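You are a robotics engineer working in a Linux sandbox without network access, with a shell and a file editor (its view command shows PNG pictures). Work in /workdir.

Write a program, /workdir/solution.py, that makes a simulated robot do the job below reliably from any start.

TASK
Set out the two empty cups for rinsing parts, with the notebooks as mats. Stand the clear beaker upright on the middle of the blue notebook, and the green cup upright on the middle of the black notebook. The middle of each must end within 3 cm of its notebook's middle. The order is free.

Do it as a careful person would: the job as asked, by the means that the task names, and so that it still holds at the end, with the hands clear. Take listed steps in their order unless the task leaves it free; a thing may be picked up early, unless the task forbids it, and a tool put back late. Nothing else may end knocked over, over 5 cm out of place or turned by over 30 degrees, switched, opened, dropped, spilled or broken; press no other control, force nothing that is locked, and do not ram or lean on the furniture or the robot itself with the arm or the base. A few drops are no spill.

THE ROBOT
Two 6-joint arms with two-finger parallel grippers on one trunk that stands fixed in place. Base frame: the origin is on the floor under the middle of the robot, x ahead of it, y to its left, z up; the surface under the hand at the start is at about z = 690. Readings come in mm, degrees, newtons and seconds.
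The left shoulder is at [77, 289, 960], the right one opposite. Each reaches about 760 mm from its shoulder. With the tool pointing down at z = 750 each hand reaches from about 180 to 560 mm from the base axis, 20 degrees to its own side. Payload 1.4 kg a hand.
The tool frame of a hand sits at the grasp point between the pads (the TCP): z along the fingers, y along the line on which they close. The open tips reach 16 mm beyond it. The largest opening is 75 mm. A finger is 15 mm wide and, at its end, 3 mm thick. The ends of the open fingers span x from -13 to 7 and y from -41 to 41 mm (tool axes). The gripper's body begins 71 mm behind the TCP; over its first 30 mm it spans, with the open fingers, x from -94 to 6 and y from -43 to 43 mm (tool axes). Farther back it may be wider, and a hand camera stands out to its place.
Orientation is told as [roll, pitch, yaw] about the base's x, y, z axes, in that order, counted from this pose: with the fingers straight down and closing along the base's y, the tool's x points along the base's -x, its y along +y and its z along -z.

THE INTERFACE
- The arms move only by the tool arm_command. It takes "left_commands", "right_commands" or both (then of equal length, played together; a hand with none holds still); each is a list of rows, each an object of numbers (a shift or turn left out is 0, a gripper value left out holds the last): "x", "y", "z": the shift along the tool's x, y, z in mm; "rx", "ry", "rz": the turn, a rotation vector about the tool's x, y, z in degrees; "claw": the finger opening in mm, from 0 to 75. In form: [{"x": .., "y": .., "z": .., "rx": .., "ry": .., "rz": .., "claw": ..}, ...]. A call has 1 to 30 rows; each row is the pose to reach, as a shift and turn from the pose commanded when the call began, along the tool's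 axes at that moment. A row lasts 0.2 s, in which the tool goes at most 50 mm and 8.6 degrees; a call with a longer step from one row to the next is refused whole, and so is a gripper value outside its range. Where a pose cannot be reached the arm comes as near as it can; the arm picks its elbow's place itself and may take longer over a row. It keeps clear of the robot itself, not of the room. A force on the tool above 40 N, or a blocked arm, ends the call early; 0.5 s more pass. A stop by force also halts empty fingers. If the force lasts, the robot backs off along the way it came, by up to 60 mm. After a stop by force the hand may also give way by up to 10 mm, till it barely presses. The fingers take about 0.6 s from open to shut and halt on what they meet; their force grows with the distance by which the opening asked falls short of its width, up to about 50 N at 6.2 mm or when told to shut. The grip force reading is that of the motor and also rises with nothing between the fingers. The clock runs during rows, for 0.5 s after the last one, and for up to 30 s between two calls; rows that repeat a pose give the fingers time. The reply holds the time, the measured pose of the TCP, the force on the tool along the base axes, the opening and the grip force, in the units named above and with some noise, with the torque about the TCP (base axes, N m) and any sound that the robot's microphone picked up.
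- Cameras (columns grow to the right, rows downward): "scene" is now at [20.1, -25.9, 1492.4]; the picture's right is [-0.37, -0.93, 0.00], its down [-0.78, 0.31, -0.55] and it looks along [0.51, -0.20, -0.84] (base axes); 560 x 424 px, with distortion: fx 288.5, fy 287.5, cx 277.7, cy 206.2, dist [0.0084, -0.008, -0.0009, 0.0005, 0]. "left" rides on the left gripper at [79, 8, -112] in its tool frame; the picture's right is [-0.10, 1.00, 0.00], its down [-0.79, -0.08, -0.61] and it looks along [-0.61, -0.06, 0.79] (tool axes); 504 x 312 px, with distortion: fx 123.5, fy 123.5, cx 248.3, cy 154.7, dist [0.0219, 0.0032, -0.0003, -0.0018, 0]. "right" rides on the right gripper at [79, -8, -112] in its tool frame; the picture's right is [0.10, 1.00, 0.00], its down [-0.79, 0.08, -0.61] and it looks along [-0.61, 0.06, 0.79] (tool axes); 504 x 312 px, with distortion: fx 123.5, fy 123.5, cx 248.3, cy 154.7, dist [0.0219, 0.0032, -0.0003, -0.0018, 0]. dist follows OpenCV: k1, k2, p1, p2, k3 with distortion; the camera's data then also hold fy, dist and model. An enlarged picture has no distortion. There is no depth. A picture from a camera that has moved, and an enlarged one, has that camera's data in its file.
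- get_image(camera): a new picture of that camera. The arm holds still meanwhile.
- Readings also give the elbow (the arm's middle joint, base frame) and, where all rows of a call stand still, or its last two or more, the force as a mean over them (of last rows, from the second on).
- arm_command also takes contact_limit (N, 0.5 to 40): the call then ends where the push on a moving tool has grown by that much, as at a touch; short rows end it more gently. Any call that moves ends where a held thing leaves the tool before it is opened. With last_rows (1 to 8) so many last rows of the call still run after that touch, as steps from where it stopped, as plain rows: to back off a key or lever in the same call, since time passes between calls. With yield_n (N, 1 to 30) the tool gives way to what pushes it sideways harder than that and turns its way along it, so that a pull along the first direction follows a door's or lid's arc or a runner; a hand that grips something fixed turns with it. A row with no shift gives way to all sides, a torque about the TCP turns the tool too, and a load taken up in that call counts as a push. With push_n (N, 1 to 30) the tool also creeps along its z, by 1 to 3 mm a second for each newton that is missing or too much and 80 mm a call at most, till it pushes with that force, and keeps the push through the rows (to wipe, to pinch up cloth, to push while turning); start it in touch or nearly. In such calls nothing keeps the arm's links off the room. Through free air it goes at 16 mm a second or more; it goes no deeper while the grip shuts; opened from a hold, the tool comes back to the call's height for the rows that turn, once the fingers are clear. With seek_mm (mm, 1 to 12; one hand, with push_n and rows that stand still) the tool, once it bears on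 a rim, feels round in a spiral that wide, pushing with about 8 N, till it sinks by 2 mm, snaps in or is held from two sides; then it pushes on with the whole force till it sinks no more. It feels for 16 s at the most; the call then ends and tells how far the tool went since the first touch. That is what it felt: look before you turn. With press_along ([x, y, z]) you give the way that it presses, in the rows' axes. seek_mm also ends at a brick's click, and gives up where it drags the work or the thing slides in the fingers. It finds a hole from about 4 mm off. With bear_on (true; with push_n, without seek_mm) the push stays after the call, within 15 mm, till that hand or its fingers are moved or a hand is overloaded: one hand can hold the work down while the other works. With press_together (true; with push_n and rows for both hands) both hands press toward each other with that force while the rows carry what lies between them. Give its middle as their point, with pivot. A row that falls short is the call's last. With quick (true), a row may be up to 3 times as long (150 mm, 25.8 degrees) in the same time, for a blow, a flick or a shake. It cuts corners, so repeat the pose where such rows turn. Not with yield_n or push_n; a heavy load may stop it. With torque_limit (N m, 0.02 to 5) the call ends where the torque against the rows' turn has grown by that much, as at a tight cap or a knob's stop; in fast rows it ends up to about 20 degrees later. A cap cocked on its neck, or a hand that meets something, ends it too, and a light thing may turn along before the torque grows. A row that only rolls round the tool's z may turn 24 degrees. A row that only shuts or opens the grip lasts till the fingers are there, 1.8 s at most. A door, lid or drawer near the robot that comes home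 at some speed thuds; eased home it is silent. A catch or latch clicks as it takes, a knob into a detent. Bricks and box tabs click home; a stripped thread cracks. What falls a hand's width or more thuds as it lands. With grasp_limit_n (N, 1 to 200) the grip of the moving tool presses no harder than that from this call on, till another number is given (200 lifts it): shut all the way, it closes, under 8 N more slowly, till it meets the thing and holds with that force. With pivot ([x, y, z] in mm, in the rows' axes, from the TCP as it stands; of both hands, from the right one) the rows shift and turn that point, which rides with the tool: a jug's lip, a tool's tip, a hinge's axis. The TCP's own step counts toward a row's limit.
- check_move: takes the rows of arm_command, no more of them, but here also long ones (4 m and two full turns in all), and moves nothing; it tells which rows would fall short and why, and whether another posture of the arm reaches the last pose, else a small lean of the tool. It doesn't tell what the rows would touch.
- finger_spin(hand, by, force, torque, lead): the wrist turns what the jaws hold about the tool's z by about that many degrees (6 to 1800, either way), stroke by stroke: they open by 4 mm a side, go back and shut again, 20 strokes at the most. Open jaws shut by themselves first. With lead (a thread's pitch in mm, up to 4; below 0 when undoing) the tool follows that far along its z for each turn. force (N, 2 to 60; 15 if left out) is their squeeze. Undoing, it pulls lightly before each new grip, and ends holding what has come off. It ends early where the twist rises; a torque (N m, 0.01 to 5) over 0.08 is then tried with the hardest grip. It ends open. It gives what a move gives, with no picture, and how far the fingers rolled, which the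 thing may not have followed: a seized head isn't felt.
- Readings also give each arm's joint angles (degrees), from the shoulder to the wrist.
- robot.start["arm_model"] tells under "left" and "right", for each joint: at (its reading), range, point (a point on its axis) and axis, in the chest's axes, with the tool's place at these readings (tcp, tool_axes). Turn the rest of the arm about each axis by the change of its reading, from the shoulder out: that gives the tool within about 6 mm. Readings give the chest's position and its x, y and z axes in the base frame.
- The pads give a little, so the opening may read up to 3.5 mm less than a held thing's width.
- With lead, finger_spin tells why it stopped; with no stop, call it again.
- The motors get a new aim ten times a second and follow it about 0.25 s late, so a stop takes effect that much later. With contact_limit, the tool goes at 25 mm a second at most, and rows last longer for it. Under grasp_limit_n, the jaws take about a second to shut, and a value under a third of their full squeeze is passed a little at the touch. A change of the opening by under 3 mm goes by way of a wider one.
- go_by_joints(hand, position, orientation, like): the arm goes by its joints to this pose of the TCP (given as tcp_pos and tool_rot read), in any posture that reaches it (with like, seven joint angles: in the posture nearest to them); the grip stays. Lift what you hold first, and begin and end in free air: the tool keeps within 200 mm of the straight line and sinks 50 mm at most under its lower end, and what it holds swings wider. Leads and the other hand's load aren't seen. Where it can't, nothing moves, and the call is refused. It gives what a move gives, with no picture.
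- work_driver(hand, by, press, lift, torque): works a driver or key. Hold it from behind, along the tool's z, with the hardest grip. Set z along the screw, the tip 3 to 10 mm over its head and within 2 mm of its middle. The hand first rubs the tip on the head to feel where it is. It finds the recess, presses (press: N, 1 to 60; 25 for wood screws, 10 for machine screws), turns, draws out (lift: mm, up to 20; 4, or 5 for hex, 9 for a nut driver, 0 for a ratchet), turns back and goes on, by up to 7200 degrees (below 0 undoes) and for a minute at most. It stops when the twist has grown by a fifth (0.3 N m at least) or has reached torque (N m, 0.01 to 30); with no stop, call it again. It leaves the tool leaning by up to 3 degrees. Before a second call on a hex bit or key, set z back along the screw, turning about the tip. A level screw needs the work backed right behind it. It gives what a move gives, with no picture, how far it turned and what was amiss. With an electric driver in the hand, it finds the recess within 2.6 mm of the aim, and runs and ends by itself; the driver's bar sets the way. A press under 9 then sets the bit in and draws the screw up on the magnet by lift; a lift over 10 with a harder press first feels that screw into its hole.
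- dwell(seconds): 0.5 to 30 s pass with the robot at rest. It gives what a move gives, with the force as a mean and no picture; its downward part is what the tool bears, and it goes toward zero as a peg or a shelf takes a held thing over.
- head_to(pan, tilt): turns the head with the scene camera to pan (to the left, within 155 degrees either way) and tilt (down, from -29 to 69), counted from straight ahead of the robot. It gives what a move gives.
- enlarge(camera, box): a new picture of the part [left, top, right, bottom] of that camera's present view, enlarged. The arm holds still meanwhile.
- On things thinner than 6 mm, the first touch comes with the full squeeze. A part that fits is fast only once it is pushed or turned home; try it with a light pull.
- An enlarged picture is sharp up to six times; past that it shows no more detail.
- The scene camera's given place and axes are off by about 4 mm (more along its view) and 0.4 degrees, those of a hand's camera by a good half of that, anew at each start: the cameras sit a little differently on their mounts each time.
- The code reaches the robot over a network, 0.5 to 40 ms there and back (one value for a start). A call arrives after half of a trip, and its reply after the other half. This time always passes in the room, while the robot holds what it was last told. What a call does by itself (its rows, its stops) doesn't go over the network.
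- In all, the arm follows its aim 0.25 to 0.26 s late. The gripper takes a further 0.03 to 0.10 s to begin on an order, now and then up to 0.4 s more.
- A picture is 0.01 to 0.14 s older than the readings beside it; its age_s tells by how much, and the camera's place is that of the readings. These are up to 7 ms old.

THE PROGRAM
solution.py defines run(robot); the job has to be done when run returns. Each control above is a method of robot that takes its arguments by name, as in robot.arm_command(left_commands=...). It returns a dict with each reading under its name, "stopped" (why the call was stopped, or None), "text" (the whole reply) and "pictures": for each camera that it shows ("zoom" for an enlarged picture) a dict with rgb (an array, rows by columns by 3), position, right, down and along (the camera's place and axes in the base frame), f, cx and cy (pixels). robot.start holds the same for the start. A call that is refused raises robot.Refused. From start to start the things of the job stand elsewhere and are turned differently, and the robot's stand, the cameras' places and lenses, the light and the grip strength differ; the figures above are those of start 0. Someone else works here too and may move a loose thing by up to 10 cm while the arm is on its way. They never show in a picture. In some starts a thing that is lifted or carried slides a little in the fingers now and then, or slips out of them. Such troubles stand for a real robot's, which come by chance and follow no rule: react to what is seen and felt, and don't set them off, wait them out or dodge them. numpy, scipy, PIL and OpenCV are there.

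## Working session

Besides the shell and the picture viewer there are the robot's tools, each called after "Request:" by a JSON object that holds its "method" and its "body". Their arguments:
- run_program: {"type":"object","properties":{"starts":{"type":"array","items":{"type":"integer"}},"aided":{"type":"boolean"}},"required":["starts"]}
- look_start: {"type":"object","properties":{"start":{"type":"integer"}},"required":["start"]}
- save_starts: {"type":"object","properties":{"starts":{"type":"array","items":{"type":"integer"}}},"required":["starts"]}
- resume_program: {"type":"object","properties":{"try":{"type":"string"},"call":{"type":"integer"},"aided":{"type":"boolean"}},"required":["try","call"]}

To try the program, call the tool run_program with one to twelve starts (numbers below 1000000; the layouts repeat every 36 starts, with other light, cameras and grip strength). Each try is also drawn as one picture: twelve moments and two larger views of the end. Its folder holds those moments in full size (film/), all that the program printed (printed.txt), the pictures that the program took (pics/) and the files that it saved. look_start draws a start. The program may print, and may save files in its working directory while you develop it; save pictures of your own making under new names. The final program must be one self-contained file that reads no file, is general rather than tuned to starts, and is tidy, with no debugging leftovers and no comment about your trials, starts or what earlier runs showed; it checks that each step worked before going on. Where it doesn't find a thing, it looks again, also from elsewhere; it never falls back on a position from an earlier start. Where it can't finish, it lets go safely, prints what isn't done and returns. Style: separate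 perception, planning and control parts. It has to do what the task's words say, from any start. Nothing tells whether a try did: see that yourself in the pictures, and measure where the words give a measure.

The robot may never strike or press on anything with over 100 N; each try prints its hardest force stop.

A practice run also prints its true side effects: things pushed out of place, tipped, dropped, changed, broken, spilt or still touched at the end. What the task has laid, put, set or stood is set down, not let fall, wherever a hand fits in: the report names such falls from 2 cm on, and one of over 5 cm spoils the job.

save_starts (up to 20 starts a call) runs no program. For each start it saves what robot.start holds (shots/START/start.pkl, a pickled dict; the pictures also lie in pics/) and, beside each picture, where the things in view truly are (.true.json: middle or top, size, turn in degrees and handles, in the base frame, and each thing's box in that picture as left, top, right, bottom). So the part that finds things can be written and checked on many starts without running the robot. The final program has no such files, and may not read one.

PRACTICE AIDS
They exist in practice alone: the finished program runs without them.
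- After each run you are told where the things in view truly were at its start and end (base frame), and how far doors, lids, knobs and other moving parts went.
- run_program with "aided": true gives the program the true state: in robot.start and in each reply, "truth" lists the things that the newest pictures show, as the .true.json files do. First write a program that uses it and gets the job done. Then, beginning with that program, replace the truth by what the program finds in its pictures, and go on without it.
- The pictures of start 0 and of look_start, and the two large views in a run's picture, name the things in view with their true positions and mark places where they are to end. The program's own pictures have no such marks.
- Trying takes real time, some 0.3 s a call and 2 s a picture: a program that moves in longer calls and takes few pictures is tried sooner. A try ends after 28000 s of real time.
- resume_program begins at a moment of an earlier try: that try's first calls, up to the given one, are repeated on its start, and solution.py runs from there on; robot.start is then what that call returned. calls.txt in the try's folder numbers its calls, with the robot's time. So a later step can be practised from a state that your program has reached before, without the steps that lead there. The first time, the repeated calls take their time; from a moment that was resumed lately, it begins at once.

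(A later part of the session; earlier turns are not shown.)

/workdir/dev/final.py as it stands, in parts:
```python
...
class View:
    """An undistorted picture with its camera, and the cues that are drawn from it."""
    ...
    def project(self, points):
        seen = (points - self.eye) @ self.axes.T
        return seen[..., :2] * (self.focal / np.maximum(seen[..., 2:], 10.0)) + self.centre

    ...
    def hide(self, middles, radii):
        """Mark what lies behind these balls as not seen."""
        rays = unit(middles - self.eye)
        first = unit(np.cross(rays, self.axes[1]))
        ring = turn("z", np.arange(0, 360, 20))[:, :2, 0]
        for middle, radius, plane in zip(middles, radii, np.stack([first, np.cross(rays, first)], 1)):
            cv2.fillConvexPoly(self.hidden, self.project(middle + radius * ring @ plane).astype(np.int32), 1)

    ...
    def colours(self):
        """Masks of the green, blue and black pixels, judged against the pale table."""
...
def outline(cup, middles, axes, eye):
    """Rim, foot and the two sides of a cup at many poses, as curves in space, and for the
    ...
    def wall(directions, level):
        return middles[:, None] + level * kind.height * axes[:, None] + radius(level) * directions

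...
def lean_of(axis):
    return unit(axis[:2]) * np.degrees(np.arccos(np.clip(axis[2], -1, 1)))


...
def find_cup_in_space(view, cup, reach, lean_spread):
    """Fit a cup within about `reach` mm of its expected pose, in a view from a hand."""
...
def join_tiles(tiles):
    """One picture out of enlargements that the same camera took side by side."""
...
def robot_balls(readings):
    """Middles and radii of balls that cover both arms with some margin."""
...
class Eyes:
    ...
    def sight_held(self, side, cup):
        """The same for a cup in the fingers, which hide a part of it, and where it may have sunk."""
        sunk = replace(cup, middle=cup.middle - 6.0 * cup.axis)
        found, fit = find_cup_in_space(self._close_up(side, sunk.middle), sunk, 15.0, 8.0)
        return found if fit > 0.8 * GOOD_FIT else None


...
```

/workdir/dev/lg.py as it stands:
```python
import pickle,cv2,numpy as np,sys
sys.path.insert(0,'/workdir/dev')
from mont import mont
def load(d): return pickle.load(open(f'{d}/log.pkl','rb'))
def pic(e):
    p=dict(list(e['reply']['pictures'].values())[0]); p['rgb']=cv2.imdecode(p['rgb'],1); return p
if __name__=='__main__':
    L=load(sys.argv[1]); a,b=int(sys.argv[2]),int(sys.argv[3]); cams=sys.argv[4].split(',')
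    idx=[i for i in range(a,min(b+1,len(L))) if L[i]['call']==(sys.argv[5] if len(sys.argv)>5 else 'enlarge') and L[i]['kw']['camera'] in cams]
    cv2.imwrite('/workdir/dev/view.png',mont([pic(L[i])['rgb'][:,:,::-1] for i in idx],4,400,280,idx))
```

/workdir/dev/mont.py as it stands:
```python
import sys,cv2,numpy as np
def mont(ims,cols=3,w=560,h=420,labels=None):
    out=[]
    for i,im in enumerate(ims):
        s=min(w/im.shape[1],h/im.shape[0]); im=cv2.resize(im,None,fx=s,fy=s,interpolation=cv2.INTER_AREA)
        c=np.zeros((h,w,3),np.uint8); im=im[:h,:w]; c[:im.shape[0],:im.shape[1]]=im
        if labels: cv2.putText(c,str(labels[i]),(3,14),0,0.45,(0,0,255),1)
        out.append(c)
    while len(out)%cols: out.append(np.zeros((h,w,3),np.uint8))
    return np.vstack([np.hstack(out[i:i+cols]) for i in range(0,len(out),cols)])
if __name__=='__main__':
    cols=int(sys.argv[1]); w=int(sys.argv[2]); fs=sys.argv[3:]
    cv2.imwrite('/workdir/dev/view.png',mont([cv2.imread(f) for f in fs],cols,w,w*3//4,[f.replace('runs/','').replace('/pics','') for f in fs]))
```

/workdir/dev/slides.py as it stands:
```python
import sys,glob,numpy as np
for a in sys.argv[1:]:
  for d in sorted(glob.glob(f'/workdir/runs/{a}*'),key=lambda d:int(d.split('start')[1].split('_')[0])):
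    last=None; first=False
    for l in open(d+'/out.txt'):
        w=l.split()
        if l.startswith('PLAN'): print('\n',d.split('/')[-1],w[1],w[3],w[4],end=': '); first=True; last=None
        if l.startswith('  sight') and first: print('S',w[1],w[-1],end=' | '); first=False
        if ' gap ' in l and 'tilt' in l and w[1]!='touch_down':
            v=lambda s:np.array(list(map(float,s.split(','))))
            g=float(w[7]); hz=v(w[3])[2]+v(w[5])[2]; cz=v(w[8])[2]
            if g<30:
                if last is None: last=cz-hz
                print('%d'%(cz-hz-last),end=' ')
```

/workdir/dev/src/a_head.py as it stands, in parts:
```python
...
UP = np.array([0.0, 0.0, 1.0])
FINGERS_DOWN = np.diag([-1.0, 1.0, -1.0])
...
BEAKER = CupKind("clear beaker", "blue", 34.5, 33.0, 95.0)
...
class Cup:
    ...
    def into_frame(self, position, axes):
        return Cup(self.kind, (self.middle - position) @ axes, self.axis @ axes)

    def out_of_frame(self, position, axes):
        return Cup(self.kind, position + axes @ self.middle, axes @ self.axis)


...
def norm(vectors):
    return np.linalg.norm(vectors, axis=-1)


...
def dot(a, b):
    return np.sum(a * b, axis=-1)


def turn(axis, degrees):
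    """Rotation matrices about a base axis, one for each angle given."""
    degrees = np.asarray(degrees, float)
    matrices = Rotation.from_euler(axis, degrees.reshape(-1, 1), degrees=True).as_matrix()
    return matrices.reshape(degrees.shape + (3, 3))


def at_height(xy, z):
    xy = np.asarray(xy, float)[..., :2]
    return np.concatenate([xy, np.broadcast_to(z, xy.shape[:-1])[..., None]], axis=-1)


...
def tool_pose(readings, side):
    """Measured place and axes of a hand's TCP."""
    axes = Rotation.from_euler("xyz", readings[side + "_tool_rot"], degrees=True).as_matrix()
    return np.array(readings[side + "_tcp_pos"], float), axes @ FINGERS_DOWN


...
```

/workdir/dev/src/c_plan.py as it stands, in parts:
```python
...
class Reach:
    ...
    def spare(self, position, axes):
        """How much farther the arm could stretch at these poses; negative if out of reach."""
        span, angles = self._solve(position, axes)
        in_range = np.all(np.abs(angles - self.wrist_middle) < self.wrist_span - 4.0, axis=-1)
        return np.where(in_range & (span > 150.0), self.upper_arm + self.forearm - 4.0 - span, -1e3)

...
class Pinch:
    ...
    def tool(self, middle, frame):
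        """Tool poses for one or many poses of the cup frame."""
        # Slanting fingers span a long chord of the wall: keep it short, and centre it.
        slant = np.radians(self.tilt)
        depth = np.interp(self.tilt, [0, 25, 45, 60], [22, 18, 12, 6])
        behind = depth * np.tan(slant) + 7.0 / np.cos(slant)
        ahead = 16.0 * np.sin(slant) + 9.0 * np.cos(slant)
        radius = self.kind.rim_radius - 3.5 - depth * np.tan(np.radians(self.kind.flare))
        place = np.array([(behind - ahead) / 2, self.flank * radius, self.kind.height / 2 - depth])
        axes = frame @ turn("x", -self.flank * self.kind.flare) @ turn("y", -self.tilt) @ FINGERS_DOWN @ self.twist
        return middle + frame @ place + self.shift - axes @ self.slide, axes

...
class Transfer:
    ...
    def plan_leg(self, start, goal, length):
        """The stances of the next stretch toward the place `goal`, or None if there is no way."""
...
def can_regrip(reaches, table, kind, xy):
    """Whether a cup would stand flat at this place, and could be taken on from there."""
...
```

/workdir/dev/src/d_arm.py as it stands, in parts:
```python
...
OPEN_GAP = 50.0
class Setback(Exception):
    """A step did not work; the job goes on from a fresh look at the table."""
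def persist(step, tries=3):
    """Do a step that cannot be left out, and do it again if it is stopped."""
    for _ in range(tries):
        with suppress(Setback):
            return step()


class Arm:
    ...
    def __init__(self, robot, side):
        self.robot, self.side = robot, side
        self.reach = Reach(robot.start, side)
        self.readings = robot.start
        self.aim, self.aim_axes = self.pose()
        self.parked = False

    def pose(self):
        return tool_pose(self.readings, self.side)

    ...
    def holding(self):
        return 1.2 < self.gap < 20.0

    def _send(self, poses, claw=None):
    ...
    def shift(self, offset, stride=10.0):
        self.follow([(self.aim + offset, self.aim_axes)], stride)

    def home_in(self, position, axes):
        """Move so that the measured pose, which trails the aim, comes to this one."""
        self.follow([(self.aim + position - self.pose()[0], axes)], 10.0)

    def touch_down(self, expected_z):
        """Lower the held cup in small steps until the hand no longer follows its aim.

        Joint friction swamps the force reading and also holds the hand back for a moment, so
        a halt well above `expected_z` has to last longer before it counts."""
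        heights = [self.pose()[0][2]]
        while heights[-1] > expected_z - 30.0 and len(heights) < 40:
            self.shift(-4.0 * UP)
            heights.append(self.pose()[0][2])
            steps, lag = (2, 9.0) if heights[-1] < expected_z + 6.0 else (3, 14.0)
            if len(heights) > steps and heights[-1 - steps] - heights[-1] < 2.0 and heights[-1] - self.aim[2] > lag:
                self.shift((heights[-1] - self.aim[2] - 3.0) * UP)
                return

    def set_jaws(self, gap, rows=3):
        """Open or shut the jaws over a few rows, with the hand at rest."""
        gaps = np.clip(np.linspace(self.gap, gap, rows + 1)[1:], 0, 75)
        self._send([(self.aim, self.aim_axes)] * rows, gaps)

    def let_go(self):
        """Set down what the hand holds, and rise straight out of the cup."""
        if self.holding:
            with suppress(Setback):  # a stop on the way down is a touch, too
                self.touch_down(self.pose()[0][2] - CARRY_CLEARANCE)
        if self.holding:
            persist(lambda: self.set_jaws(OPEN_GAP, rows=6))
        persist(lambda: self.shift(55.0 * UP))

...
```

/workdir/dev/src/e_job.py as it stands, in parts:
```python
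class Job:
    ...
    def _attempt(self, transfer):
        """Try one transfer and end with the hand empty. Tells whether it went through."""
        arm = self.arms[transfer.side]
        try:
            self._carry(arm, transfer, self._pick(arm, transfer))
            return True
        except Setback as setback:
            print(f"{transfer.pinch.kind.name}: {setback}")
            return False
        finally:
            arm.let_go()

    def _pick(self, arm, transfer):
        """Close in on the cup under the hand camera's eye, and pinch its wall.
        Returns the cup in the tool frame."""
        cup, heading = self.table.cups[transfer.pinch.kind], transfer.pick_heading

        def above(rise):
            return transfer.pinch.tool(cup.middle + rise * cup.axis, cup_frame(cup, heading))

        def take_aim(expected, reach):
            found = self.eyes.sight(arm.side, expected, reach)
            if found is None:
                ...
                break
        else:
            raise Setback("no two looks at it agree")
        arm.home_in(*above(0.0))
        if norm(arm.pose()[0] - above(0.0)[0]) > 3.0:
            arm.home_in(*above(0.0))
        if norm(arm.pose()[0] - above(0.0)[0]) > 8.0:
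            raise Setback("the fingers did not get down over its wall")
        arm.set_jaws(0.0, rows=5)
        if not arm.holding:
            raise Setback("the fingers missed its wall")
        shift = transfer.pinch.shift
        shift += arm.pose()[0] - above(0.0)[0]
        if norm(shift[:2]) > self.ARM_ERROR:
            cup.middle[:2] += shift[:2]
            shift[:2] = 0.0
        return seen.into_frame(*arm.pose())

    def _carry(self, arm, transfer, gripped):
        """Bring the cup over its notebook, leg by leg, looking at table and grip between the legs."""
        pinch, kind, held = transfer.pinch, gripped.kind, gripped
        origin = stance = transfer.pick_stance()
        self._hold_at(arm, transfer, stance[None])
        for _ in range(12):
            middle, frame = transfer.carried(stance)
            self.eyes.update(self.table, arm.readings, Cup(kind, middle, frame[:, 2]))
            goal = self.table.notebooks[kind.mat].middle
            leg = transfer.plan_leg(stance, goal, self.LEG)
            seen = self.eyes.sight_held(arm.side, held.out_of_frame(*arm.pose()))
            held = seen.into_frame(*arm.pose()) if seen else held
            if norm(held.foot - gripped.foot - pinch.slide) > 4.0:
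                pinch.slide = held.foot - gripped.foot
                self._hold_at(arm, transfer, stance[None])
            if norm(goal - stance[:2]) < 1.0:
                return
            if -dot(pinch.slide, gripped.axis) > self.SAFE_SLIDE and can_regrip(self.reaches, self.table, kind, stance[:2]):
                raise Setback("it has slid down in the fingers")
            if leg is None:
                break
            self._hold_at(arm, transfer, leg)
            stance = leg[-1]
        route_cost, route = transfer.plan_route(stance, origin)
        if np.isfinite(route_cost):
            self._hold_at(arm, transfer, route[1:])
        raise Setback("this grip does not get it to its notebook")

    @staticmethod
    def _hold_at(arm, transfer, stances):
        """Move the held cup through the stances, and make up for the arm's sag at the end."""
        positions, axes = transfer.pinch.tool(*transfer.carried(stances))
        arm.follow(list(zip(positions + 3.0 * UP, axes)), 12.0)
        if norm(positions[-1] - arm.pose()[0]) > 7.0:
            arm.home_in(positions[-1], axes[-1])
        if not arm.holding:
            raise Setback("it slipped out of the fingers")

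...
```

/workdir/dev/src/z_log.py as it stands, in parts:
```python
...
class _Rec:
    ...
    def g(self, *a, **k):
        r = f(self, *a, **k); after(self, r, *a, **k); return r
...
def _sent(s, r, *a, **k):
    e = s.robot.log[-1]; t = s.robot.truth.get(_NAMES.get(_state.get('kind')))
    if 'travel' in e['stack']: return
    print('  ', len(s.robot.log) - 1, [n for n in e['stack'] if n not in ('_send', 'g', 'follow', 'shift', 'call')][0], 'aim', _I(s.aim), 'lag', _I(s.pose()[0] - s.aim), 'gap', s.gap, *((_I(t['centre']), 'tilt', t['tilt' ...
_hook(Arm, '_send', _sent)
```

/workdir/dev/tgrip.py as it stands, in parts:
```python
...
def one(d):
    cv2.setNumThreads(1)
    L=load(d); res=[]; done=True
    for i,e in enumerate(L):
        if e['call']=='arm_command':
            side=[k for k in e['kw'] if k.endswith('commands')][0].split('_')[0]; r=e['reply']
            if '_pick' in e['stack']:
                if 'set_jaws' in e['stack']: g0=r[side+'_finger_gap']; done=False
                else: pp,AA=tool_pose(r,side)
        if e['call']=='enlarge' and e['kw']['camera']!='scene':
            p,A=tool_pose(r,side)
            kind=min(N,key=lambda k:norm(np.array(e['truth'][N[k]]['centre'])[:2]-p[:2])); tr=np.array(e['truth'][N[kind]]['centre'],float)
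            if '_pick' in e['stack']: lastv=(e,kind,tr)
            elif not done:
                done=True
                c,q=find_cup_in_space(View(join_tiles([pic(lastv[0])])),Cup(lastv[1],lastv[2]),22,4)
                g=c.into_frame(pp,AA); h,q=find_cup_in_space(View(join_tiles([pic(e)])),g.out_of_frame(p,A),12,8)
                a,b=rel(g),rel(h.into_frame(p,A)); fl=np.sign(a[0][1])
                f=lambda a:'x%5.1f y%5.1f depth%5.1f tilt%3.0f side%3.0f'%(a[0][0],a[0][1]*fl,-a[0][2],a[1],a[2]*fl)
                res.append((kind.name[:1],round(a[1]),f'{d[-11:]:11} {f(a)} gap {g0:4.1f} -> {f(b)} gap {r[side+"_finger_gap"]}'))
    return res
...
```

```bash
cd /workdir; python3 - <<'E'
def sub(p,a,b):
    p='/workdir/dev/src/'+p; s=open(p).read(); assert s.count(a)==1,(p,a); open(p,'w').write(s.replace(a,b))
sub('c_plan.py','''        # Slanting fingers span a long chord of the wall: keep it short, and centre it.
''','''        # Slanting fingers span a long chord of the wall: keep it short, and centre it.
''')
sub('c_plan.py','[0, 25, 45, 60], [22, 18, 12, 6]','[0, 28, 42, 54], [22, 18, 12, 5]')
sub('c_plan.py','''        axes = frame @ turn("x", -self.flank * self.kind.flare) @ turn("y", -self.tilt) @ FINGERS_DOWN @ self.twist
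''','''        # The pads taper, so the curved wall lies a few degrees askew between them.
        roll = self.flank * (np.interp(self.tilt, [20, 54], [5.0, 1.0]) - self.kind.flare)
        axes = frame @ turn("x", roll) @ turn("y", -self.tilt) @ FINGERS_DOWN @ self.twist
''')
sub('e_job.py','''        if norm(positions[-1] - arm.pose()[0]) > 7.0:
            arm.home_in(positions[-1], axes[-1])
''','''        arm.rise_to(positions[-1, 2])
''')
sub('d_arm.py','''    def touch_down(self''','''    def rise_to(self, height):
        """Make up for sag, in small steps, since joints that stick come free with a jump."""
        for _ in range(3):
            if self.pose()[0][2] < height - 6.0:
                self.shift(7.0 * UP)

    def touch_down(self''')
sub('d_arm.py','''    def set_jaws(self, gap, rows=3):
        """Open or shut the jaws over a few rows, with the hand at rest."""
        gaps = np.clip(np.linspace(self.gap, gap, rows + 1)[1:], 0, 75)
        self._send([(self.aim, self.aim_axes)] * rows, gaps)
''','''    def grip(self, cup):
        """Shut the jaws gently on the wall of this cup."""
        self._send([(self.aim, self.aim_axes)] * 5, np.linspace(0.8 * OPEN_GAP, 0.0, 5))
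        self.load = cup.into_frame(*self.pose())

    def release(self):
        """Open the jaws gently, and go along with the rim as a leaning cup rights itself."""
        cup = self.load.out_of_frame(*self.pose())
        places = self.aim + np.linspace(1, 0, 6)[:, None] * at_height(cup.foot - cup.rim, 0.0)
        within = np.append(self.reach.spare(places[:-1], self.aim_axes) > 0, True)
        way = places[np.argmax(within)] - self.aim
        self._send([(self.aim + share * way, self.aim_axes) for share in (0.0, 0.2, 0.5, 0.8, 0.9, 0.9, 0.9)],
                   self.gap + (OPEN_GAP - self.gap) * np.array([0.1, 0.2, 0.3, 0.4, 0.6, 0.8, 1.0]))
''')
sub('d_arm.py','persist(lambda: self.set_jaws(OPEN_GAP, rows=6))','persist(self.release)')
sub('d_arm.py','''        self.parked = False

    def pose''','''        self.parked = False
        self.load = None  # the cup last gripped, in the tool frame

    def pose''')
sub('d_arm.py','return 1.2 < self.gap < 20.0','return self.load is not None and 1.2 < self.gap < 20.0')
sub('e_job.py','''        arm.set_jaws(0.0, rows=5)
''','''        arm.grip(seen)
''')
sub('e_job.py','''        return seen.into_frame(*arm.pose())
''','')
sub('e_job.py','''and pinch its wall.
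        Returns the cup in the tool frame."""''','''and pinch its wall."""''')
sub('e_job.py','''            self._carry(arm, transfer, self._pick(arm, transfer))
''','''            self._pick(arm, transfer)
            self._carry(arm, transfer)
''')
sub('e_job.py','def _carry(self, arm, transfer, gripped):','def _carry(self, arm, transfer):')
sub('e_job.py','pinch, kind, held = transfer.pinch, gripped.kind, gripped','kind, gripped = transfer.pinch.kind, arm.load')
sub('e_job.py','''            leg = transfer.plan_leg(stance, goal, self.LEG)
            seen = self.eyes.sight_held(arm.side, held.out_of_frame(*arm.pose()))
            held = seen.into_frame(*arm.pose()) if seen else held
            if norm(held.foot - gripped.foot - pinch.slide) > 4.0:
                pinch.slide = held.foot - gripped.foot
                self._hold_at(arm, transfer, stance[None])
            if norm(goal - stance[:2]) < 1.0:
                return
            if -dot(pinch.slide, gripped.axis) > self.SAFE_SLIDE and can_regrip(self.reaches, self.table, kind, stance[:2]):
                raise Setback("it has slid down in the fingers")
            if leg is None:
''','''            sunk = self._watch_grip(arm, transfer.pinch, gripped)
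            if norm(goal - stance[:2]) < 1.0:
                return
            if sunk > self.SAFE_SLIDE and can_regrip(self.reaches, self.table, kind, stance[:2]):
                raise Setback("it has slid down in the fingers")
            leg = transfer.plan_leg(stance, goal, self.LEG)
            if leg is None:
''')
sub('e_job.py','''    @staticmethod
    def _hold_at''','''    def _watch_grip(self, arm, pinch, gripped):
        """Make up for how the cup has moved in the fingers, and tell how far it has sunk."""
        seen = self.eyes.sight_held(arm.side, arm.load.out_of_frame(*arm.pose()))
        if seen:
            arm.load = seen.into_frame(*arm.pose())
        change = arm.load.foot - gripped.foot - pinch.slide
        if norm(change) > 5.0:
            pinch.slide += change
            arm.shift(-arm.aim_axes @ change)
        return -dot(pinch.slide, gripped.axis)

    @staticmethod
    def _hold_at''')
E
sed -i "s/'set_jaws' in e\['stack'\]/'grip' in e['stack']/" dev/tgrip.py dev/theld.py
sed -i "s/'shift', 'call')/'shift', 'call', '<lambda>', 'persist')/" dev/src/z_log.py
bash dev/build.sh
```

```text
(no output)
```

Request:
{"method": "run_program", "body": {"starts": [33,66,69,102,37,71,59,49,62,63,48,65], "aided": true}}

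```text
start 33: the program ran to its end; ended at 119 s after 119 calls; force stops 0; side effects: none; picture: runs/010_start33/film.png
truly, at the start (base frame, mm): lab beaker middle [410.0, 51.0, 737.0], turned 164.0 degrees; log book middle [687.0, -110.0, 696.0], turned 91.0 degrees; scrap cup middle [470.0, 275.0, 728.0], turned 128.0 degrees; notebook middle [652.0, 76.0, 696.0], turned 87.0 degrees; rinse bottle cap middle [483.0, -320.0, 819.0], turned -90.0 degrees; rinse bottle middle [483.0, -320.0, 758.0], turned -90.0 degrees
truly, at the end (base frame, mm): lab beaker middle [677.0, -104.0, 750.0], turned 135.0 degrees; log book middle [687.0, -110.0, 696.0], turned 91.0 degrees; scrap cup middle [656.0, 88.0, 741.0], turned 116.0 degrees; notebook middle [652.0, 76.0, 696.0], turned 87.0 degrees; rinse bottle cap middle [483.0, -320.0, 819.0], turned -90.0 degrees; rinse bottle middle [483.0, -320.0, 758.0], turned -90.0 degrees; teaching panel stop button middle [507.0, 720.0, 772.0], slid to 0.0 (shut 0.0, open 5.0); teaching panel middle [447.0, 822.0, 730.0], turned -86.0 degrees
truly, parts that move: teaching panel stop button slides from 0 (shut) to 5 (open) mm: 0 at the start, 0 to 0 on the way, 0 at the end; spare teaching panel stop button slides from 0 (shut) to 5 (open) mm: 0 at the start, 0 to 0 on the way, 0 at the end

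start 66: the program ran to its end; ended at 141 s after 152 calls; force stops 0; side effects: none; picture: runs/010_start66/film.png
truly, at the start (base frame, mm): lab beaker middle [410.0, -176.0, 737.0], turned 137.0 degrees; log book middle [777.0, -338.0, 696.0], turned 173.0 degrees; scrap cup middle [419.0, 38.0, 728.0], turned -78.0 degrees; notebook middle [680.0, -20.0, 696.0], turned 178.0 degrees; rinse bottle cap middle [500.0, -526.0, 819.0], turned -90.0 degrees; rinse bottle middle [500.0, -526.0, 758.0], turned -90.0 degrees
truly, at the end (base frame, mm): lab beaker middle [754.0, -298.0, 750.0], turned 117.0 degrees; log book middle [777.0, -338.0, 696.0], turned 173.0 degrees; scrap cup middle [675.0, -16.0, 741.0], turned -108.0 degrees; notebook middle [680.0, -20.0, 696.0], turned 178.0 degrees; rinse bottle cap middle [500.0, -526.0, 819.0], turned -90.0 degrees; rinse bottle middle [500.0, -526.0, 758.0], turned -90.0 degrees; teaching panel stop button middle [557.0, 620.0, 772.0], slid to 0.0 (shut 0.0, open 5.0); teaching panel middle [497.0, 722.0, 730.0], turned -86.0 degrees
truly, parts that move: teaching panel stop button slides from 0 (shut) to 5 (open) mm: 0 at the start, 0 to 0 on the way, 0 at the end; spare teaching panel stop button slides from 0 (shut) to 5 (open) mm: 0 at the start, 0 to 0 on the way, 0 at the end

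start 69: the program ran to its end; ended at 119 s after 121 calls; force stops 0; side effects: none; picture: runs/010_start69/film.png
truly, at the start (base frame, mm): lab beaker middle [410.0, 52.0, 737.0], turned 164.0 degrees; log book middle [687.0, -110.0, 696.0], turned 91.0 degrees; scrap cup middle [470.0, 275.0, 728.0], turned 128.0 degrees; notebook middle [652.0, 76.0, 696.0], turned 87.0 degrees; rinse bottle cap middle [483.0, -320.0, 819.0], turned -90.0 degrees; rinse bottle middle [483.0, -320.0, 758.0], turned -90.0 degrees
truly, at the end (base frame, mm): lab beaker middle [678.0, -95.0, 750.0], turned 152.0 degrees; log book middle [687.0, -110.0, 696.0], turned 91.0 degrees; scrap cup middle [654.0, 87.0, 741.0], turned 149.0 degrees; notebook middle [652.0, 76.0, 696.0], turned 87.0 degrees; rinse bottle cap middle [483.0, -320.0, 819.0], turned -90.0 degrees; rinse bottle middle [483.0, -320.0, 758.0], turned -90.0 degrees; teaching panel stop button middle [506.0, 720.0, 772.0], slid to 0.0 (shut 0.0, open 5.0); teaching panel middle [447.0, 822.0, 730.0], turned -86.0 degrees
truly, parts that move: teaching panel stop button slides from 0 (shut) to 5 (open) mm: 0 at the start, 0 to 0 on the way, 0 at the end; spare teaching panel stop button slides from 0 (shut) to 5 (open) mm: 0 at the start, 0 to 0 on the way, 0 at the end

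start 102: the program ran to its end; ended at 120 s after 123 calls; force stops 0; side effects: none; picture: runs/010_start102/film.png
truly, at the start (base frame, mm): lab beaker middle [410.0, -176.0, 737.0], turned 137.0 degrees; log book middle [777.0, -338.0, 696.0], turned 173.0 degrees; scrap cup middle [419.0, 38.0, 728.0], turned -78.0 degrees; notebook middle [680.0, -20.0, 696.0], turned 178.0 degrees; rinse bottle cap middle [500.0, -526.0, 819.0], turned -90.0 degrees; rinse bottle middle [500.0, -526.0, 758.0], turned -90.0 degrees
truly, at the end (base frame, mm): lab beaker middle [775.0, -335.0, 750.0], turned 112.0 degrees; log book middle [777.0, -338.0, 696.0], turned 173.0 degrees; scrap cup middle [681.0, -11.0, 741.0], turned -83.0 degrees; notebook middle [680.0, -20.0, 696.0], turned 178.0 degrees; rinse bottle cap middle [500.0, -526.0, 819.0], turned -90.0 degrees; rinse bottle middle [500.0, -526.0, 758.0], turned -90.0 degrees; teaching panel stop button middle [557.0, 620.0, 772.0], slid to 0.0 (shut 0.0, open 5.0); teaching panel middle [497.0, 722.0, 730.0], turned -86.0 degrees
truly, parts that move: teaching panel stop button slides from 0 (shut) to 5 (open) mm: 0 at the start, 0 to 0 on the way, 0 at the end; spare teaching panel stop button slides from 0 (shut) to 5 (open) mm: 0 at the start, 0 to 0 on the way, 0 at the end

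start 37: the program ran to its end; ended at 117 s after 119 calls; force stops 0; side effects: none; picture: runs/010_start37/film.png
truly, at the start (base frame, mm): lab beaker middle [400.0, -139.0, 737.0], turned -137.0 degrees; log book middle [718.0, -320.0, 696.0], turned 83.0 degrees; scrap cup middle [408.0, 7.0, 728.0], turned 9.0 degrees; notebook middle [579.0, 4.0, 696.0], turned -20.0 degrees; rinse bottle cap middle [500.0, -542.0, 819.0], turned -90.0 degrees; rinse bottle middle [500.0, -542.0, 758.0], turned -90.0 degrees
truly, at the end (base frame, mm): lab beaker middle [714.0, -314.0, 750.0], turned -176.0 degrees; log book middle [718.0, -320.0, 696.0], turned 83.0 degrees; scrap cup middle [580.0, 13.0, 741.0], turned 29.0 degrees; notebook middle [579.0, 4.0, 696.0], turned -20.0 degrees; rinse bottle cap middle [500.0, -542.0, 819.0], turned -90.0 degrees; rinse bottle middle [500.0, -542.0, 758.0], turned -90.0 degrees; teaching panel stop button middle [556.0, 670.0, 772.0], slid to 0.0 (shut 0.0, open 5.0); teaching panel middle [497.0, 772.0, 730.0], turned -86.0 degrees
truly, parts that move: teaching panel stop button slides from 0 (shut) to 5 (open) mm: 0 at the start, 0 to 0 on the way, 0 at the end; spare teaching panel stop button slides from 0 (shut) to 5 (open) mm: 0 at the start, 0 to 0 on the way, 0 at the end

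start 71: the program ran to its end; ended at 113 s after 112 calls; force stops 0; side effects: none; picture: runs/010_start71/film.png
truly, at the start (base frame, mm): lab beaker middle [477.0, -209.0, 737.0], turned 12.0 degrees; log book middle [617.0, -359.0, 696.0], turned 89.0 degrees; scrap cup middle [409.0, -52.0, 728.0], turned -77.0 degrees; notebook middle [726.0, -95.0, 696.0], turned -84.0 degrees; rinse bottle cap middle [500.0, -595.0, 819.0], turned -90.0 degrees; rinse bottle middle [500.0, -595.0, 758.0], turned -90.0 degrees
truly, at the end (base frame, mm): lab beaker middle [605.0, -339.0, 750.0], turned -29.0 degrees; log book middle [617.0, -359.0, 696.0], turned 89.0 degrees; scrap cup middle [723.0, -91.0, 741.0], turned -114.0 degrees; notebook middle [726.0, -95.0, 696.0], turned -84.0 degrees; rinse bottle cap middle [500.0, -595.0, 819.0], turned -90.0 degrees; rinse bottle middle [500.0, -595.0, 758.0], turned -90.0 degrees; teaching panel stop button middle [557.0, 620.0, 772.0], slid to 0.0 (shut 0.0, open 5.0); teaching panel middle [497.0, 722.0, 730.0], turned -86.0 degrees
truly, parts that move: teaching panel stop button slides from 0 (shut) to 5 (open) mm: 0 at the start, 0 to 0 on the way, 0 at the end; spare teaching panel stop button slides from 0 (shut) to 5 (open) mm: 0 at the start, 0 to 0 on the way, 0 at the end

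start 59: the program ran to its end; ended at 136 s after 139 calls; force stops 0; side effects: none; picture: runs/010_start59/film.png
truly, at the start (base frame, mm): lab beaker middle [397.0, 80.0, 737.0], turned -40.0 degrees; log book middle [709.0, 134.0, 696.0], turned 48.0 degrees; scrap cup middle [396.0, 217.0, 728.0], turned 120.0 degrees; notebook middle [720.0, 410.0, 696.0], turned 138.0 degrees; rinse bottle cap middle [500.0, -182.0, 819.0], turned -90.0 degrees; rinse bottle middle [500.0, -182.0, 758.0], turned -90.0 degrees
truly, at the end (base frame, mm): lab beaker middle [701.0, 131.0, 750.0], turned -8.0 degrees; log book middle [709.0, 134.0, 696.0], turned 48.0 degrees; scrap cup middle [722.0, 401.0, 741.0], turned -180.0 degrees; notebook middle [720.0, 410.0, 696.0], turned 138.0 degrees; teaching panel stop button middle [557.0, 720.0, 772.0], slid to 0.0 (shut 0.0, open 5.0); rinse bottle cap middle [500.0, -182.0, 819.0], turned -90.0 degrees
truly, parts that move: teaching panel stop button slides from 0 (shut) to 5 (open) mm: 0 at the start, 0 to 0 on the way, 0 at the end; robot stop box button slides from 0 (shut) to 5 (open) mm: 0 at the start, 0 to 0 on the way, 0 at the end; spare teaching panel stop button slides from 0 (shut) to 5 (open) mm: 0 at the start, 0 to 0 on the way, 0 at the end

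start 49: the program ran to its end; ended at 119 s after 121 calls; force stops 0; side effects: none; picture: runs/010_start49/film.png
truly, at the start (base frame, mm): lab beaker middle [507.0, -185.0, 737.0], turned -21.0 degrees; log book middle [730.0, -249.0, 696.0], turned -36.0 degrees; scrap cup middle [424.0, 85.0, 728.0], turned 117.0 degrees; notebook middle [670.0, 19.0, 696.0], turned 98.0 degrees; rinse bottle cap middle [450.0, -454.0, 819.0], turned -90.0 degrees; rinse bottle middle [450.0, -454.0, 758.0], turned -90.0 degrees
truly, at the end (base frame, mm): lab beaker middle [729.0, -241.0, 750.0], turned -52.0 degrees; log book middle [730.0, -249.0, 696.0], turned -36.0 degrees; scrap cup middle [667.0, 15.0, 741.0], turned 94.0 degrees; notebook middle [670.0, 19.0, 696.0], turned 98.0 degrees; rinse bottle cap middle [450.0, -454.0, 819.0], turned -90.0 degrees; rinse bottle middle [450.0, -454.0, 758.0], turned -90.0 degrees; teaching panel stop button middle [507.0, 620.0, 772.0], slid to 0.0 (shut 0.0, open 5.0); teaching panel middle [447.0, 722.0, 730.0], turned -86.0 degrees
truly, parts that move: teaching panel stop button slides from 0 (shut) to 5 (open) mm: 0 at the start, 0 to 0 on the way, 0 at the end; spare teaching panel stop button slides from 0 (shut) to 5 (open) mm: 0 at the start, 0 to 0 on the way, 0 at the end

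start 62: the program ran to its end; ended at 134 s after 131 calls; force stops 0; side effects: none; picture: runs/010_start62/film.png
truly, at the start (base frame, mm): lab beaker middle [374.0, -204.0, 737.0], turned 115.0 degrees; log book middle [665.0, -192.0, 696.0], turned -34.0 degrees; scrap cup middle [348.0, 168.0, 728.0], turned 2.0 degrees; notebook middle [695.0, 42.0, 696.0], turned 95.0 degrees; rinse bottle cap middle [450.0, -357.0, 819.0], turned -90.0 degrees; rinse bottle middle [450.0, -357.0, 758.0], turned -90.0 degrees
truly, at the end (base frame, mm): lab beaker middle [661.0, -190.0, 750.0], turned 123.0 degrees; log book middle [665.0, -192.0, 696.0], turned -34.0 degrees; scrap cup middle [689.0, 31.0, 741.0], turned -13.0 degrees; notebook middle [695.0, 42.0, 696.0], turned 95.0 degrees; rinse bottle cap middle [450.0, -357.0, 819.0], turned -90.0 degrees; rinse bottle middle [450.0, -357.0, 758.0], turned -90.0 degrees; teaching panel stop button middle [507.0, 620.0, 772.0], slid to 0.0 (shut 0.0, open 5.0); teaching panel middle [447.0, 722.0, 730.0], turned -86.0 degrees
truly, parts that move: teaching panel stop button slides from 0 (shut) to 5 (open) mm: 0 at the start, 0 to 0 on the way, 0 at the end; spare teaching panel stop button slides from 0 (shut) to 5 (open) mm: 0 at the start, 0 to 0 on the way, 0 at the end

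start 63: the program ran to its end; ended at 122 s after 125 calls; force stops 0; side effects: none; picture: runs/010_start63/film.png
truly, at the start (base frame, mm): lab beaker middle [364.0, 27.0, 737.0], turned 128.0 degrees; log book middle [695.0, -107.0, 696.0], turned -115.0 degrees; scrap cup middle [430.0, 262.0, 728.0], turned -126.0 degrees; notebook middle [634.0, 362.0, 696.0], turned 142.0 degrees; rinse bottle cap middle [450.0, -233.0, 819.0], turned -90.0 degrees; rinse bottle middle [450.0, -233.0, 758.0], turned -90.0 degrees
truly, at the end (base frame, mm): lab beaker middle [689.0, -119.0, 750.0], turned 90.0 degrees; log book middle [695.0, -107.0, 696.0], turned -115.0 degrees; scrap cup middle [640.0, 358.0, 741.0], turned -100.0 degrees; notebook middle [634.0, 362.0, 696.0], turned 142.0 degrees; teaching panel stop button middle [507.0, 670.0, 772.0], slid to 0.0 (shut 0.0, open 5.0); rinse bottle cap middle [450.0, -233.0, 819.0], turned -90.0 degrees; rinse bottle middle [450.0, -233.0, 758.0], turned -90.0 degrees; teaching panel middle [447.0, 772.0, 730.0], turned -86.0 degrees
truly, parts that move: teaching panel stop button slides from 0 (shut) to 5 (open) mm: 0 at the start, 0 to 0 on the way, 0 at the end; spare teaching panel stop button slides from 0 (shut) to 5 (open) mm: 0 at the start, 0 to 0 on the way, 0 at the end; robot stop box button slides from 0 (shut) to 5 (open) mm: 0 at the start, 0 to 0 on the way, 0 at the end

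start 48: the program ran to its end; ended at 114 s after 113 calls; force stops 0; side effects: none; picture: runs/010_start48/film.png
truly, at the start (base frame, mm): lab beaker middle [284.0, -142.0, 737.0], turned 5.0 degrees; log book middle [512.0, -337.0, 696.0], turned 84.0 degrees; scrap cup middle [399.0, -129.0, 728.0], turned 98.0 degrees; notebook middle [604.0, -98.0, 696.0], turned -29.0 degrees; rinse bottle cap middle [400.0, -551.0, 819.0], turned -90.0 degrees; rinse bottle middle [400.0, -551.0, 758.0], turned -90.0 degrees
truly, at the end (base frame, mm): lab beaker middle [511.0, -334.0, 750.0], turned -35.0 degrees; log book middle [512.0, -337.0, 696.0], turned 84.0 degrees; scrap cup middle [602.0, -95.0, 741.0], turned 71.0 degrees; notebook middle [604.0, -98.0, 696.0], turned -29.0 degrees; rinse bottle cap middle [400.0, -551.0, 819.0], turned -90.0 degrees; rinse bottle middle [400.0, -551.0, 758.0], turned -90.0 degrees; teaching panel stop button middle [457.0, 670.0, 772.0], slid to 0.0 (shut 0.0, open 5.0); teaching panel middle [397.0, 772.0, 730.0], turned -86.0 degrees
truly, parts that move: teaching panel stop button slides from 0 (shut) to 5 (open) mm: 0 at the start, 0 to 0 on the way, 0 at the end; spare teaching panel stop button slides from 0 (shut) to 5 (open) mm: 0 at the start, 0 to 0 on the way, 0 at the end

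start 65: the program ran to its end; ended at 129 s after 129 calls; force stops 0; side effects: none; picture: runs/010_start65/film.png
truly, at the start (base frame, mm): lab beaker middle [421.0, 0.0, 737.0], turned 5.0 degrees; log book middle [626.0, 63.0, 696.0], turned 18.0 degrees; scrap cup middle [343.0, 287.0, 728.0], turned 5.0 degrees; notebook middle [550.0, 412.0, 696.0], turned -84.0 degrees; rinse bottle cap middle [450.0, -155.0, 819.0], turned -90.0 degrees; rinse bottle middle [450.0, -155.0, 758.0], turned -90.0 degrees
truly, at the end (base frame, mm): lab beaker middle [621.0, 68.0, 750.0], turned 10.0 degrees; log book middle [626.0, 63.0, 696.0], turned 18.0 degrees; scrap cup middle [552.0, 407.0, 741.0], turned 26.0 degrees; notebook middle [550.0, 412.0, 696.0], turned -84.0 degrees; teaching panel stop button middle [507.0, 720.0, 772.0], slid to 0.0 (shut 0.0, open 5.0); rinse bottle cap middle [450.0, -155.0, 819.0], turned -90.0 degrees; teaching panel middle [447.0, 822.0, 730.0], turned -86.0 degrees
truly, parts that move: teaching panel stop button slides from 0 (shut) to 5 (open) mm: 0 at the start, 0 to 0 on the way, 0 at the end; spare teaching panel stop button slides from 0 (shut) to 5 (open) mm: 0 at the start, 0 to 0 on the way, 0 at the end
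```

```bash
cd /workdir; python3 dev/summ.py 010; python3 dev/slides.py 010 | grep -E " -([5-9]|[0-9][0-9])( |$)"
```

```text
010_start33 miss 12 13 z 750 741 calls 120 | 13 11
    clear beaker right 48 1 cost 19 : [20 grip g8.4 t1] [21 _hold g7.0 t3] [22 rise_ g5.9 t5] [29 _hold g5.4 t9] [36 _hold g5.1 t11]
    green cup left 42 1 cost 14 : [74 grip g4.6 t1] [103 touch g4.3 t3] [105 touch g4.1 t7]
010_start37 miss 7 9 z 750 741 calls 120 | 4 9
    clear beaker right 48 -1 cost 21 : [19 grip g6.6 t0]
    green cup left 35 1 cost 8 : [79 grip g5.5 t1]
010_start48 miss 3 4 z 750 741 calls 114 | 1 5
    green cup right 28 -1 cost 10 : [19 grip g4.8 t0] [26 _hold g4.5 t3] [33 _hold g4.2 t6]
    clear beaker right 20 -1 cost 9 : [67 grip g5.9 t0] [80 _hold g5.9 t3] [86 _hold g5.6 t3]
010_start49 miss 8 5 z 750 741 calls 122 | 8 8
    clear beaker right 54 -1 cost 22 : [20 grip g6.8 t1] [21 _hold g6.0 t1] [54 touch g5.8 t4]
    green cup left 48 -1 cost 20 : [75 grip g5.0 t1] [76 _hold g4.6 t1]
010_start59 miss 9 9 z 750 741 calls 140 | 8 11
    green cup left 48 1 cost 22 : [19 grip g4.2 t2]
    clear beaker left 48 1 cost 22 : <<clear beaker: it is not where it was seen>>
    clear beaker left 48 1 cost 21 : [92 grip g6.2 t1]
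010_start62 miss 4 13 z 750 741 calls 132 | 7 12
    clear beaker right 35 1 cost 14 : <<clear beaker: it is not where it was seen>>
    clear beaker right 35 1 cost 12 : [32 grip g7.0 t0] [33 _hold g6.6 t2]
    green cup left 54 -1 cost 25 : [79 grip g5.9 t0] [105 _hold g5.9 t3]
010_start63 miss 13 7 z 750 741 calls 126 | 9 6
    clear beaker right 48 1 cost 23 : [19 grip g6.4 t1]
    green cup left 28 1 cost 8 : [79 grip g4.6 t0]
010_start65 miss 7 5 z 750 741 calls 130 | 8 5
    clear beaker left 42 1 cost 12 : <<clear beaker: it is not where it was seen>>
    clear beaker left 42 1 cost 10 : [32 grip g6.8 t1] [40 _hold g6.5 t0]
    green cup left 20 1 cost 7 : [83 grip g5.3 t2] [103 _hold g5.0 t2]
010_start66 miss 46 6 z 750 741 calls 153 | Not done: the clear beaker is not seen upright on the blue notebook's middle. 6
    clear beaker right 54 1 cost 49 : [19 grip g8.2 t0] [32 _hold g8.2 t3] [57 touch g7.8 t3]
    green cup right 54 -1 cost 24 : [79 grip g5.1 t0] [93 _hold g4.3 t5] [106 _hold g4.3 t2] [123 touch g4.3 t5]
010_start69 miss 17 11 z 750 741 calls 122 | 17 9
    clear beaker right 48 1 cost 19 : [19 grip g7.4 t0] [20 _hold g6.7 t2] [28 _hold g6.4 t1]
    green cup left 35 1 cost 14 : [76 grip g4.8 t0] [90 _hold g4.8 t3]
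010_start71 miss 23 5 z 750 741 calls 113 | 18 8
    clear beaker right 28 1 cost 7 : [19 grip g6.6 t0] [27 _hold g5.9 t4]
    green cup right 54 -1 cost 27 : [67 grip g4.6 t2] [75 _hold g4.4 t5]
010_start102 miss 4 9 z 750 741 calls 124 | 3 9
    clear beaker right 54 1 cost 42 : [19 grip g7.8 t1] [21 rise_ g7.4 t2] [33 _hold g7.4 t5] [45 _hold g7.4 t9]
    green cup right 54 1 cost 23 : [78 grip g5.5 t0]
 010_start66 green right 54: S -9,5,3 0.96 | 0 -1 -1 0 -2 -4 -1 -5 -5 
 010_start69 green left 35: S 17,-9,6 0.94 | 0 0 0 -2 -3 -5 
```

```bash
cd /workdir; sed -n 1,44p runs/010_start66/out.txt | cut -c1-130 | awk '!/touch_down/ || (++n%3==0)'; grep survey runs/010_start66/out.txt; echo; sed -n 1,32p runs/010_start71/out.txt | cut -c1-110 | grep -v ^update| awk '!/touch_down/ || (++n%3==0)';  python3 dev/lg.py runs/010_start66 12 60 right
```

```text
survey 11 c:416,-176,737/0,0 g:425,38,728/0,0 blue:782,-338 black:685,-20 bot:505,-528
PLAN clear beaker right 54 1 cost 49
  sight -10,4,1 lean -1,-2 q 0.79
   15 home_in aim 395,-144,823 lag 2,0,3 gap 49.9 410,-176,737 tilt 0
  sight 2,0,-1 lean -1,-2 q 0.74
   18 home_in aim 396,-143,777 lag 0,-1,2 gap 49.9 410,-176,737 tilt 0
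   19 grip aim 396,-143,777 lag 1,-1,2 gap 8.2 407,-177,738 tilt 0
   20 _hold_at aim 396,-144,804 lag -6,-4,-8 gap 8.2 399,-180,753 tilt 2
update 23 c:416,-176,760/0,0 g:426,38,728/0,0 blue:782,-338 black:685,-20 bot:505,-528
  sight -1,-3,7 lean 3,-2 q 0.52
   26 _hold_at aim 483,-181,805 lag -6,2,-3 gap 8.2 483,-210,759 tilt 2
update 29 c:500,-214,760/-1,0 g:426,38,728/0,0 blue:782,-338 black:685,-20 bot:505,-528
  sight 0,0,6 lean 1,-3 q 0.63
   32 _hold_at aim 576,-222,806 lag -4,1,-3 gap 8.2 576,-252,760 tilt 3
update 35 c:593,-255,761/-3,0 g:426,38,728/0,0 blue:758,-305 black:685,-20 bot:505,-528
  sight -1,2,5 lean -1,-3 q 0.57
   38 _watch_grip aim 581,-222,806 lag -5,1,-2 gap 8.2 582,-252,761 tilt 3
   39 _hold_at aim 664,-247,819 lag -5,3,-2 gap 8.2 663,-274,773 tilt 3
update 42 c:674,-280,774/-2,0 g:426,38,728/0,0 blue:758,-305 black:685,-20 bot:505,-528
  sight 1,-1,5 lean 0,-3 q 0.54
   45 _hold_at aim 745,-272,818 lag -4,3,-2 gap 8.2 746,-299,771 tilt 3
update 48 c:756,-305,774/-2,0 g:426,38,728/0,0 blue:758,-305 black:685,-20 bot:505,-528
  sight 1,0,7 lean 0,-3 q 0.63
   53 touch_down aim 745,-272,806 lag -5,2,-2 gap 8.2 744,-299,759 tilt 3
   56 touch_down aim 745,-272,794 lag -3,2,2 gap 8.2 747,-299,752 tilt 3
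   59 touch_down aim 745,-272,794 lag 1,3,4 gap 7.8 752,-299,752 tilt 4
   60 release aim 747,-267,794 lag 1,0,7 gap 49.5 754,-298,750 tilt 0
   61 let_go aim 747,-267,848 lag -3,0,-15 gap 49.5 754,-298,750 tilt 0
survey 70 c:763,-298,750/0,0 g:425,38,728/0,0 blue:782,-338 black:685,-20 bot:505,-528
PLAN green cup right 54 -1 cost 24
  sight -9,5,3 lean 0,-1 q 0.96
   74 home_in aim 438,16,803 lag 2,0,6 gap 49.5 419,38,728 tilt 0
  sight 0,0,0 lean 1,0 q 0.94
   77 home_in aim 439,16,758 lag -1,-1,3 gap 49.5 419,38,728 tilt 0
   78 home_in aim 442,18,761 lag 0,0,4 gap 49.5 419,38,728 tilt 0
   79 grip aim 442,18,761 lag 1,1,4 gap 5.1 421,40,728 tilt 0
   80 _hold_at aim 443,19,790 lag -4,-3,-11 gap 5.1 416,36,741 tilt 2
   81 rise_to aim 443,19,797 lag -4,-3,-10 gap 5.1 416,36,749 tilt 2
survey 11 c:416,-176,737/0,0 g:425,38,728/0,0 blue:782,-338 black:685,-20 bot:505,-528
survey 70 c:763,-298,750/0,0 g:425,38,728/0,0 blue:782,-338 black:685,-20 bot:505,-528
survey 136 c:763,-299,750/0,0 g:681,-16,741/0,0 blue:782,-338 black:685,-20 bot:505,-528
survey 144 c:763,-299,750/0,0 g:681,-16,741/0,0 blue:782,-338 black:685,-20 bot:505,-528
survey 152 c:763,-299,750/0,0 g:681,-16,741/0,0 blue:782,-338 black:685,-20 bot:505,-528

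survey 11 c:471,-205,737/0,0 g:399,-48,728/0,0 blue:608,-350 black:715,-90 bot:495,-590
PLAN clear beaker right 28 1 cost 7
  sight 8,-1,4 lean -3,1 q 0.84
   15 home_in aim 471,-175,810 lag 2,0,6 gap 49.9 477,-209,737 tilt 0
  sight -1,1,0 lean -3,1 q 0.80
   18 home_in aim 470,-175,764 lag 2,0,6 gap 49.9 477,-209,737 tilt 0
   19 grip aim 470,-175,764 lag 2,1,5 gap 6.6 478,-211,738 tilt 0
   20 _hold_at aim 472,-174,799 lag -7,-2,-10 gap 6.6 469,-213,757 tilt 2
   21 rise_to aim 472,-174,806 lag -7,-2,-11 gap 6.6 469,-213,763 tilt 2
  sight -1,-1,6 lean -1,1 q 0.58
   27 _hold_at aim 546,-246,807 lag -4,2,-1 gap 5.9 545,-278,773 tilt 4
  sight 1,-1,5 lean -6,2 q 0.68
   33 _watch_grip aim 538,-243,807 lag -5,0,-9 gap 5.9 535,-279,765 tilt 2
   34 _hold_at aim 611,-315,807 lag -3,3,-1 gap 5.9 607,-344,774 tilt 3
  sight 0,1,6 lean -7,2 q 0.63
   42 touch_down aim 611,-315,795 lag -2,3,2 gap 5.9 608,-345,765 tilt 3
   45 touch_down aim 611,-315,783 lag -1,2,3 gap 5.9 608,-345,754 tilt 3
   48 touch_down aim 611,-315,782 lag 0,2,4 gap 5.9 610,-345,752 tilt 4
   49 release aim 621,-318,782 lag 1,3,6 gap 49.9 605,-339,750 tilt 0
   50 let_go aim 621,-318,837 lag -3,2,-11 gap 49.9 605,-339,750 tilt 0
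survey 59 c:599,-335,750/0,0 g:399,-48,728/0,0 blue:608,-350 black:715,-90 bot:495,-590
PLAN green cup right 54 -1 cost 27
  sight 9,2,5 lean -1,1 q 0.95
```

View /workdir/dev/view.png

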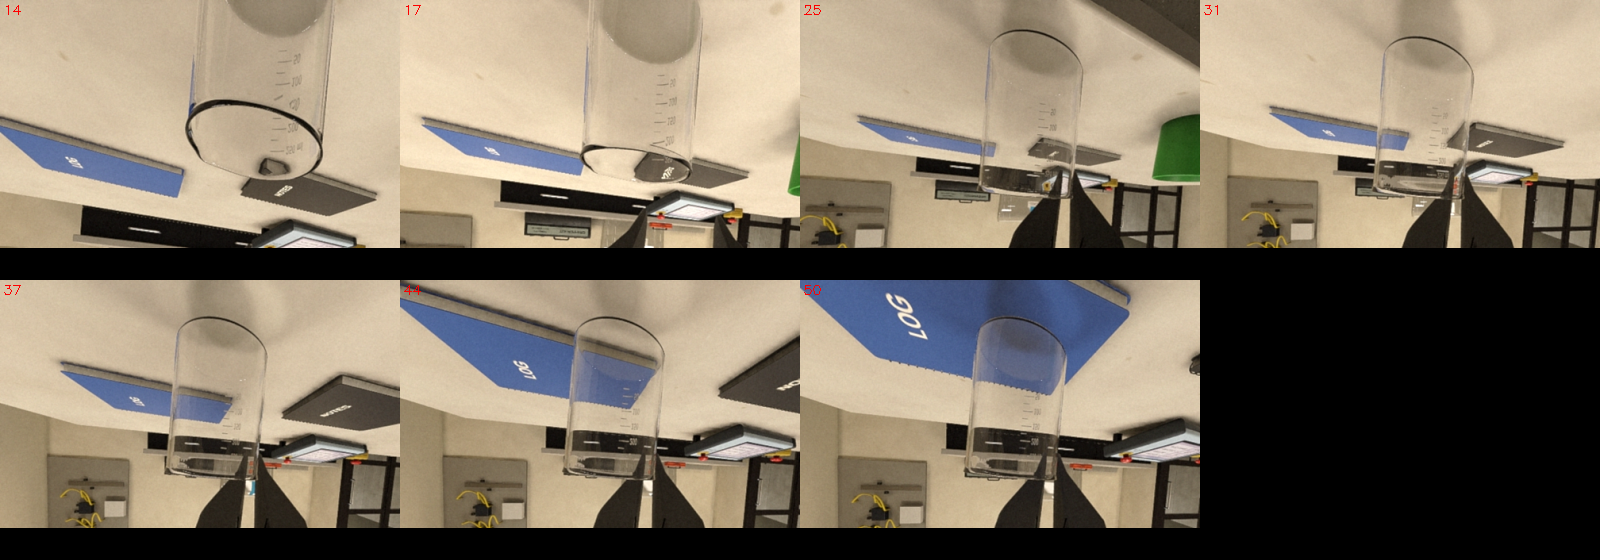

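```bash
cd /workdir; cat > dev/t2.py <<'E'
import sys; sys.path.insert(0,'/workdir/dev')
from lg import *; from final import *
def draw(v,c,im,col=(255,0,0)):
    for cur in outline(c,c.middle[None],c.axis[None],v.eye)[:4]:
        for p in v.project(cur[0]): cv2.circle(im,tuple(np.rint(p).astype(int)),1,col,-1)
if __name__=='__main__':
    L=load('runs/010_start66')
    v=View(join_tiles([pic(L[34]),pic(L[35])])); v.hide(*robot_balls(L[32]['reply']))
    im=v.rgb.astype(np.uint8).copy(); im[v.colours['blue']]=(0,0,255)
    cv2.drawContours(im,cv2.findContours(v.hidden,cv2.RETR_LIST,cv2.CHAIN_APPROX_NONE)[0],-1,(255,0,0),1)
    ims=[im[:,im.shape[1]//2:]]
    L=load('runs/010_start71')
    c,q=find_cup_in_space(View(join_tiles([pic(L[17])])),Cup(BEAKER,np.array([477.,-209,737])),22,4); g=c.into_frame(*tool_pose(L[19]['reply'],'right'))
    for i,j in ((26,21),(39,34)):
        v=View(join_tiles([pic(L[i])])); c,q=find_cup_in_space(v,g.out_of_frame(*tool_pose(L[j]['reply'],'right')),15,8); print(lean_of(c.axis),q,c.foot,c.rim)
        im=v.rgb.astype(np.uint8).copy(); draw(v,c,im); ims.append(im)
    cv2.imwrite('dev/view.png',mont([i[:,:,::-1] for i in ims],3,640,480,[35,26,39]))
E
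python3 dev/t2.py
```

```text
[-1.27422233  1.54435794] 0.5810931217704987 [ 472.58661368 -210.43417255  719.20514874] [ 470.47430301 -207.87405122  814.14715168]
[-6.82692971  2.35457115] 0.6268996459697938 [ 615.54961288 -348.19340824  730.53326365] [ 604.26008135 -344.29970986  824.77967255]
```

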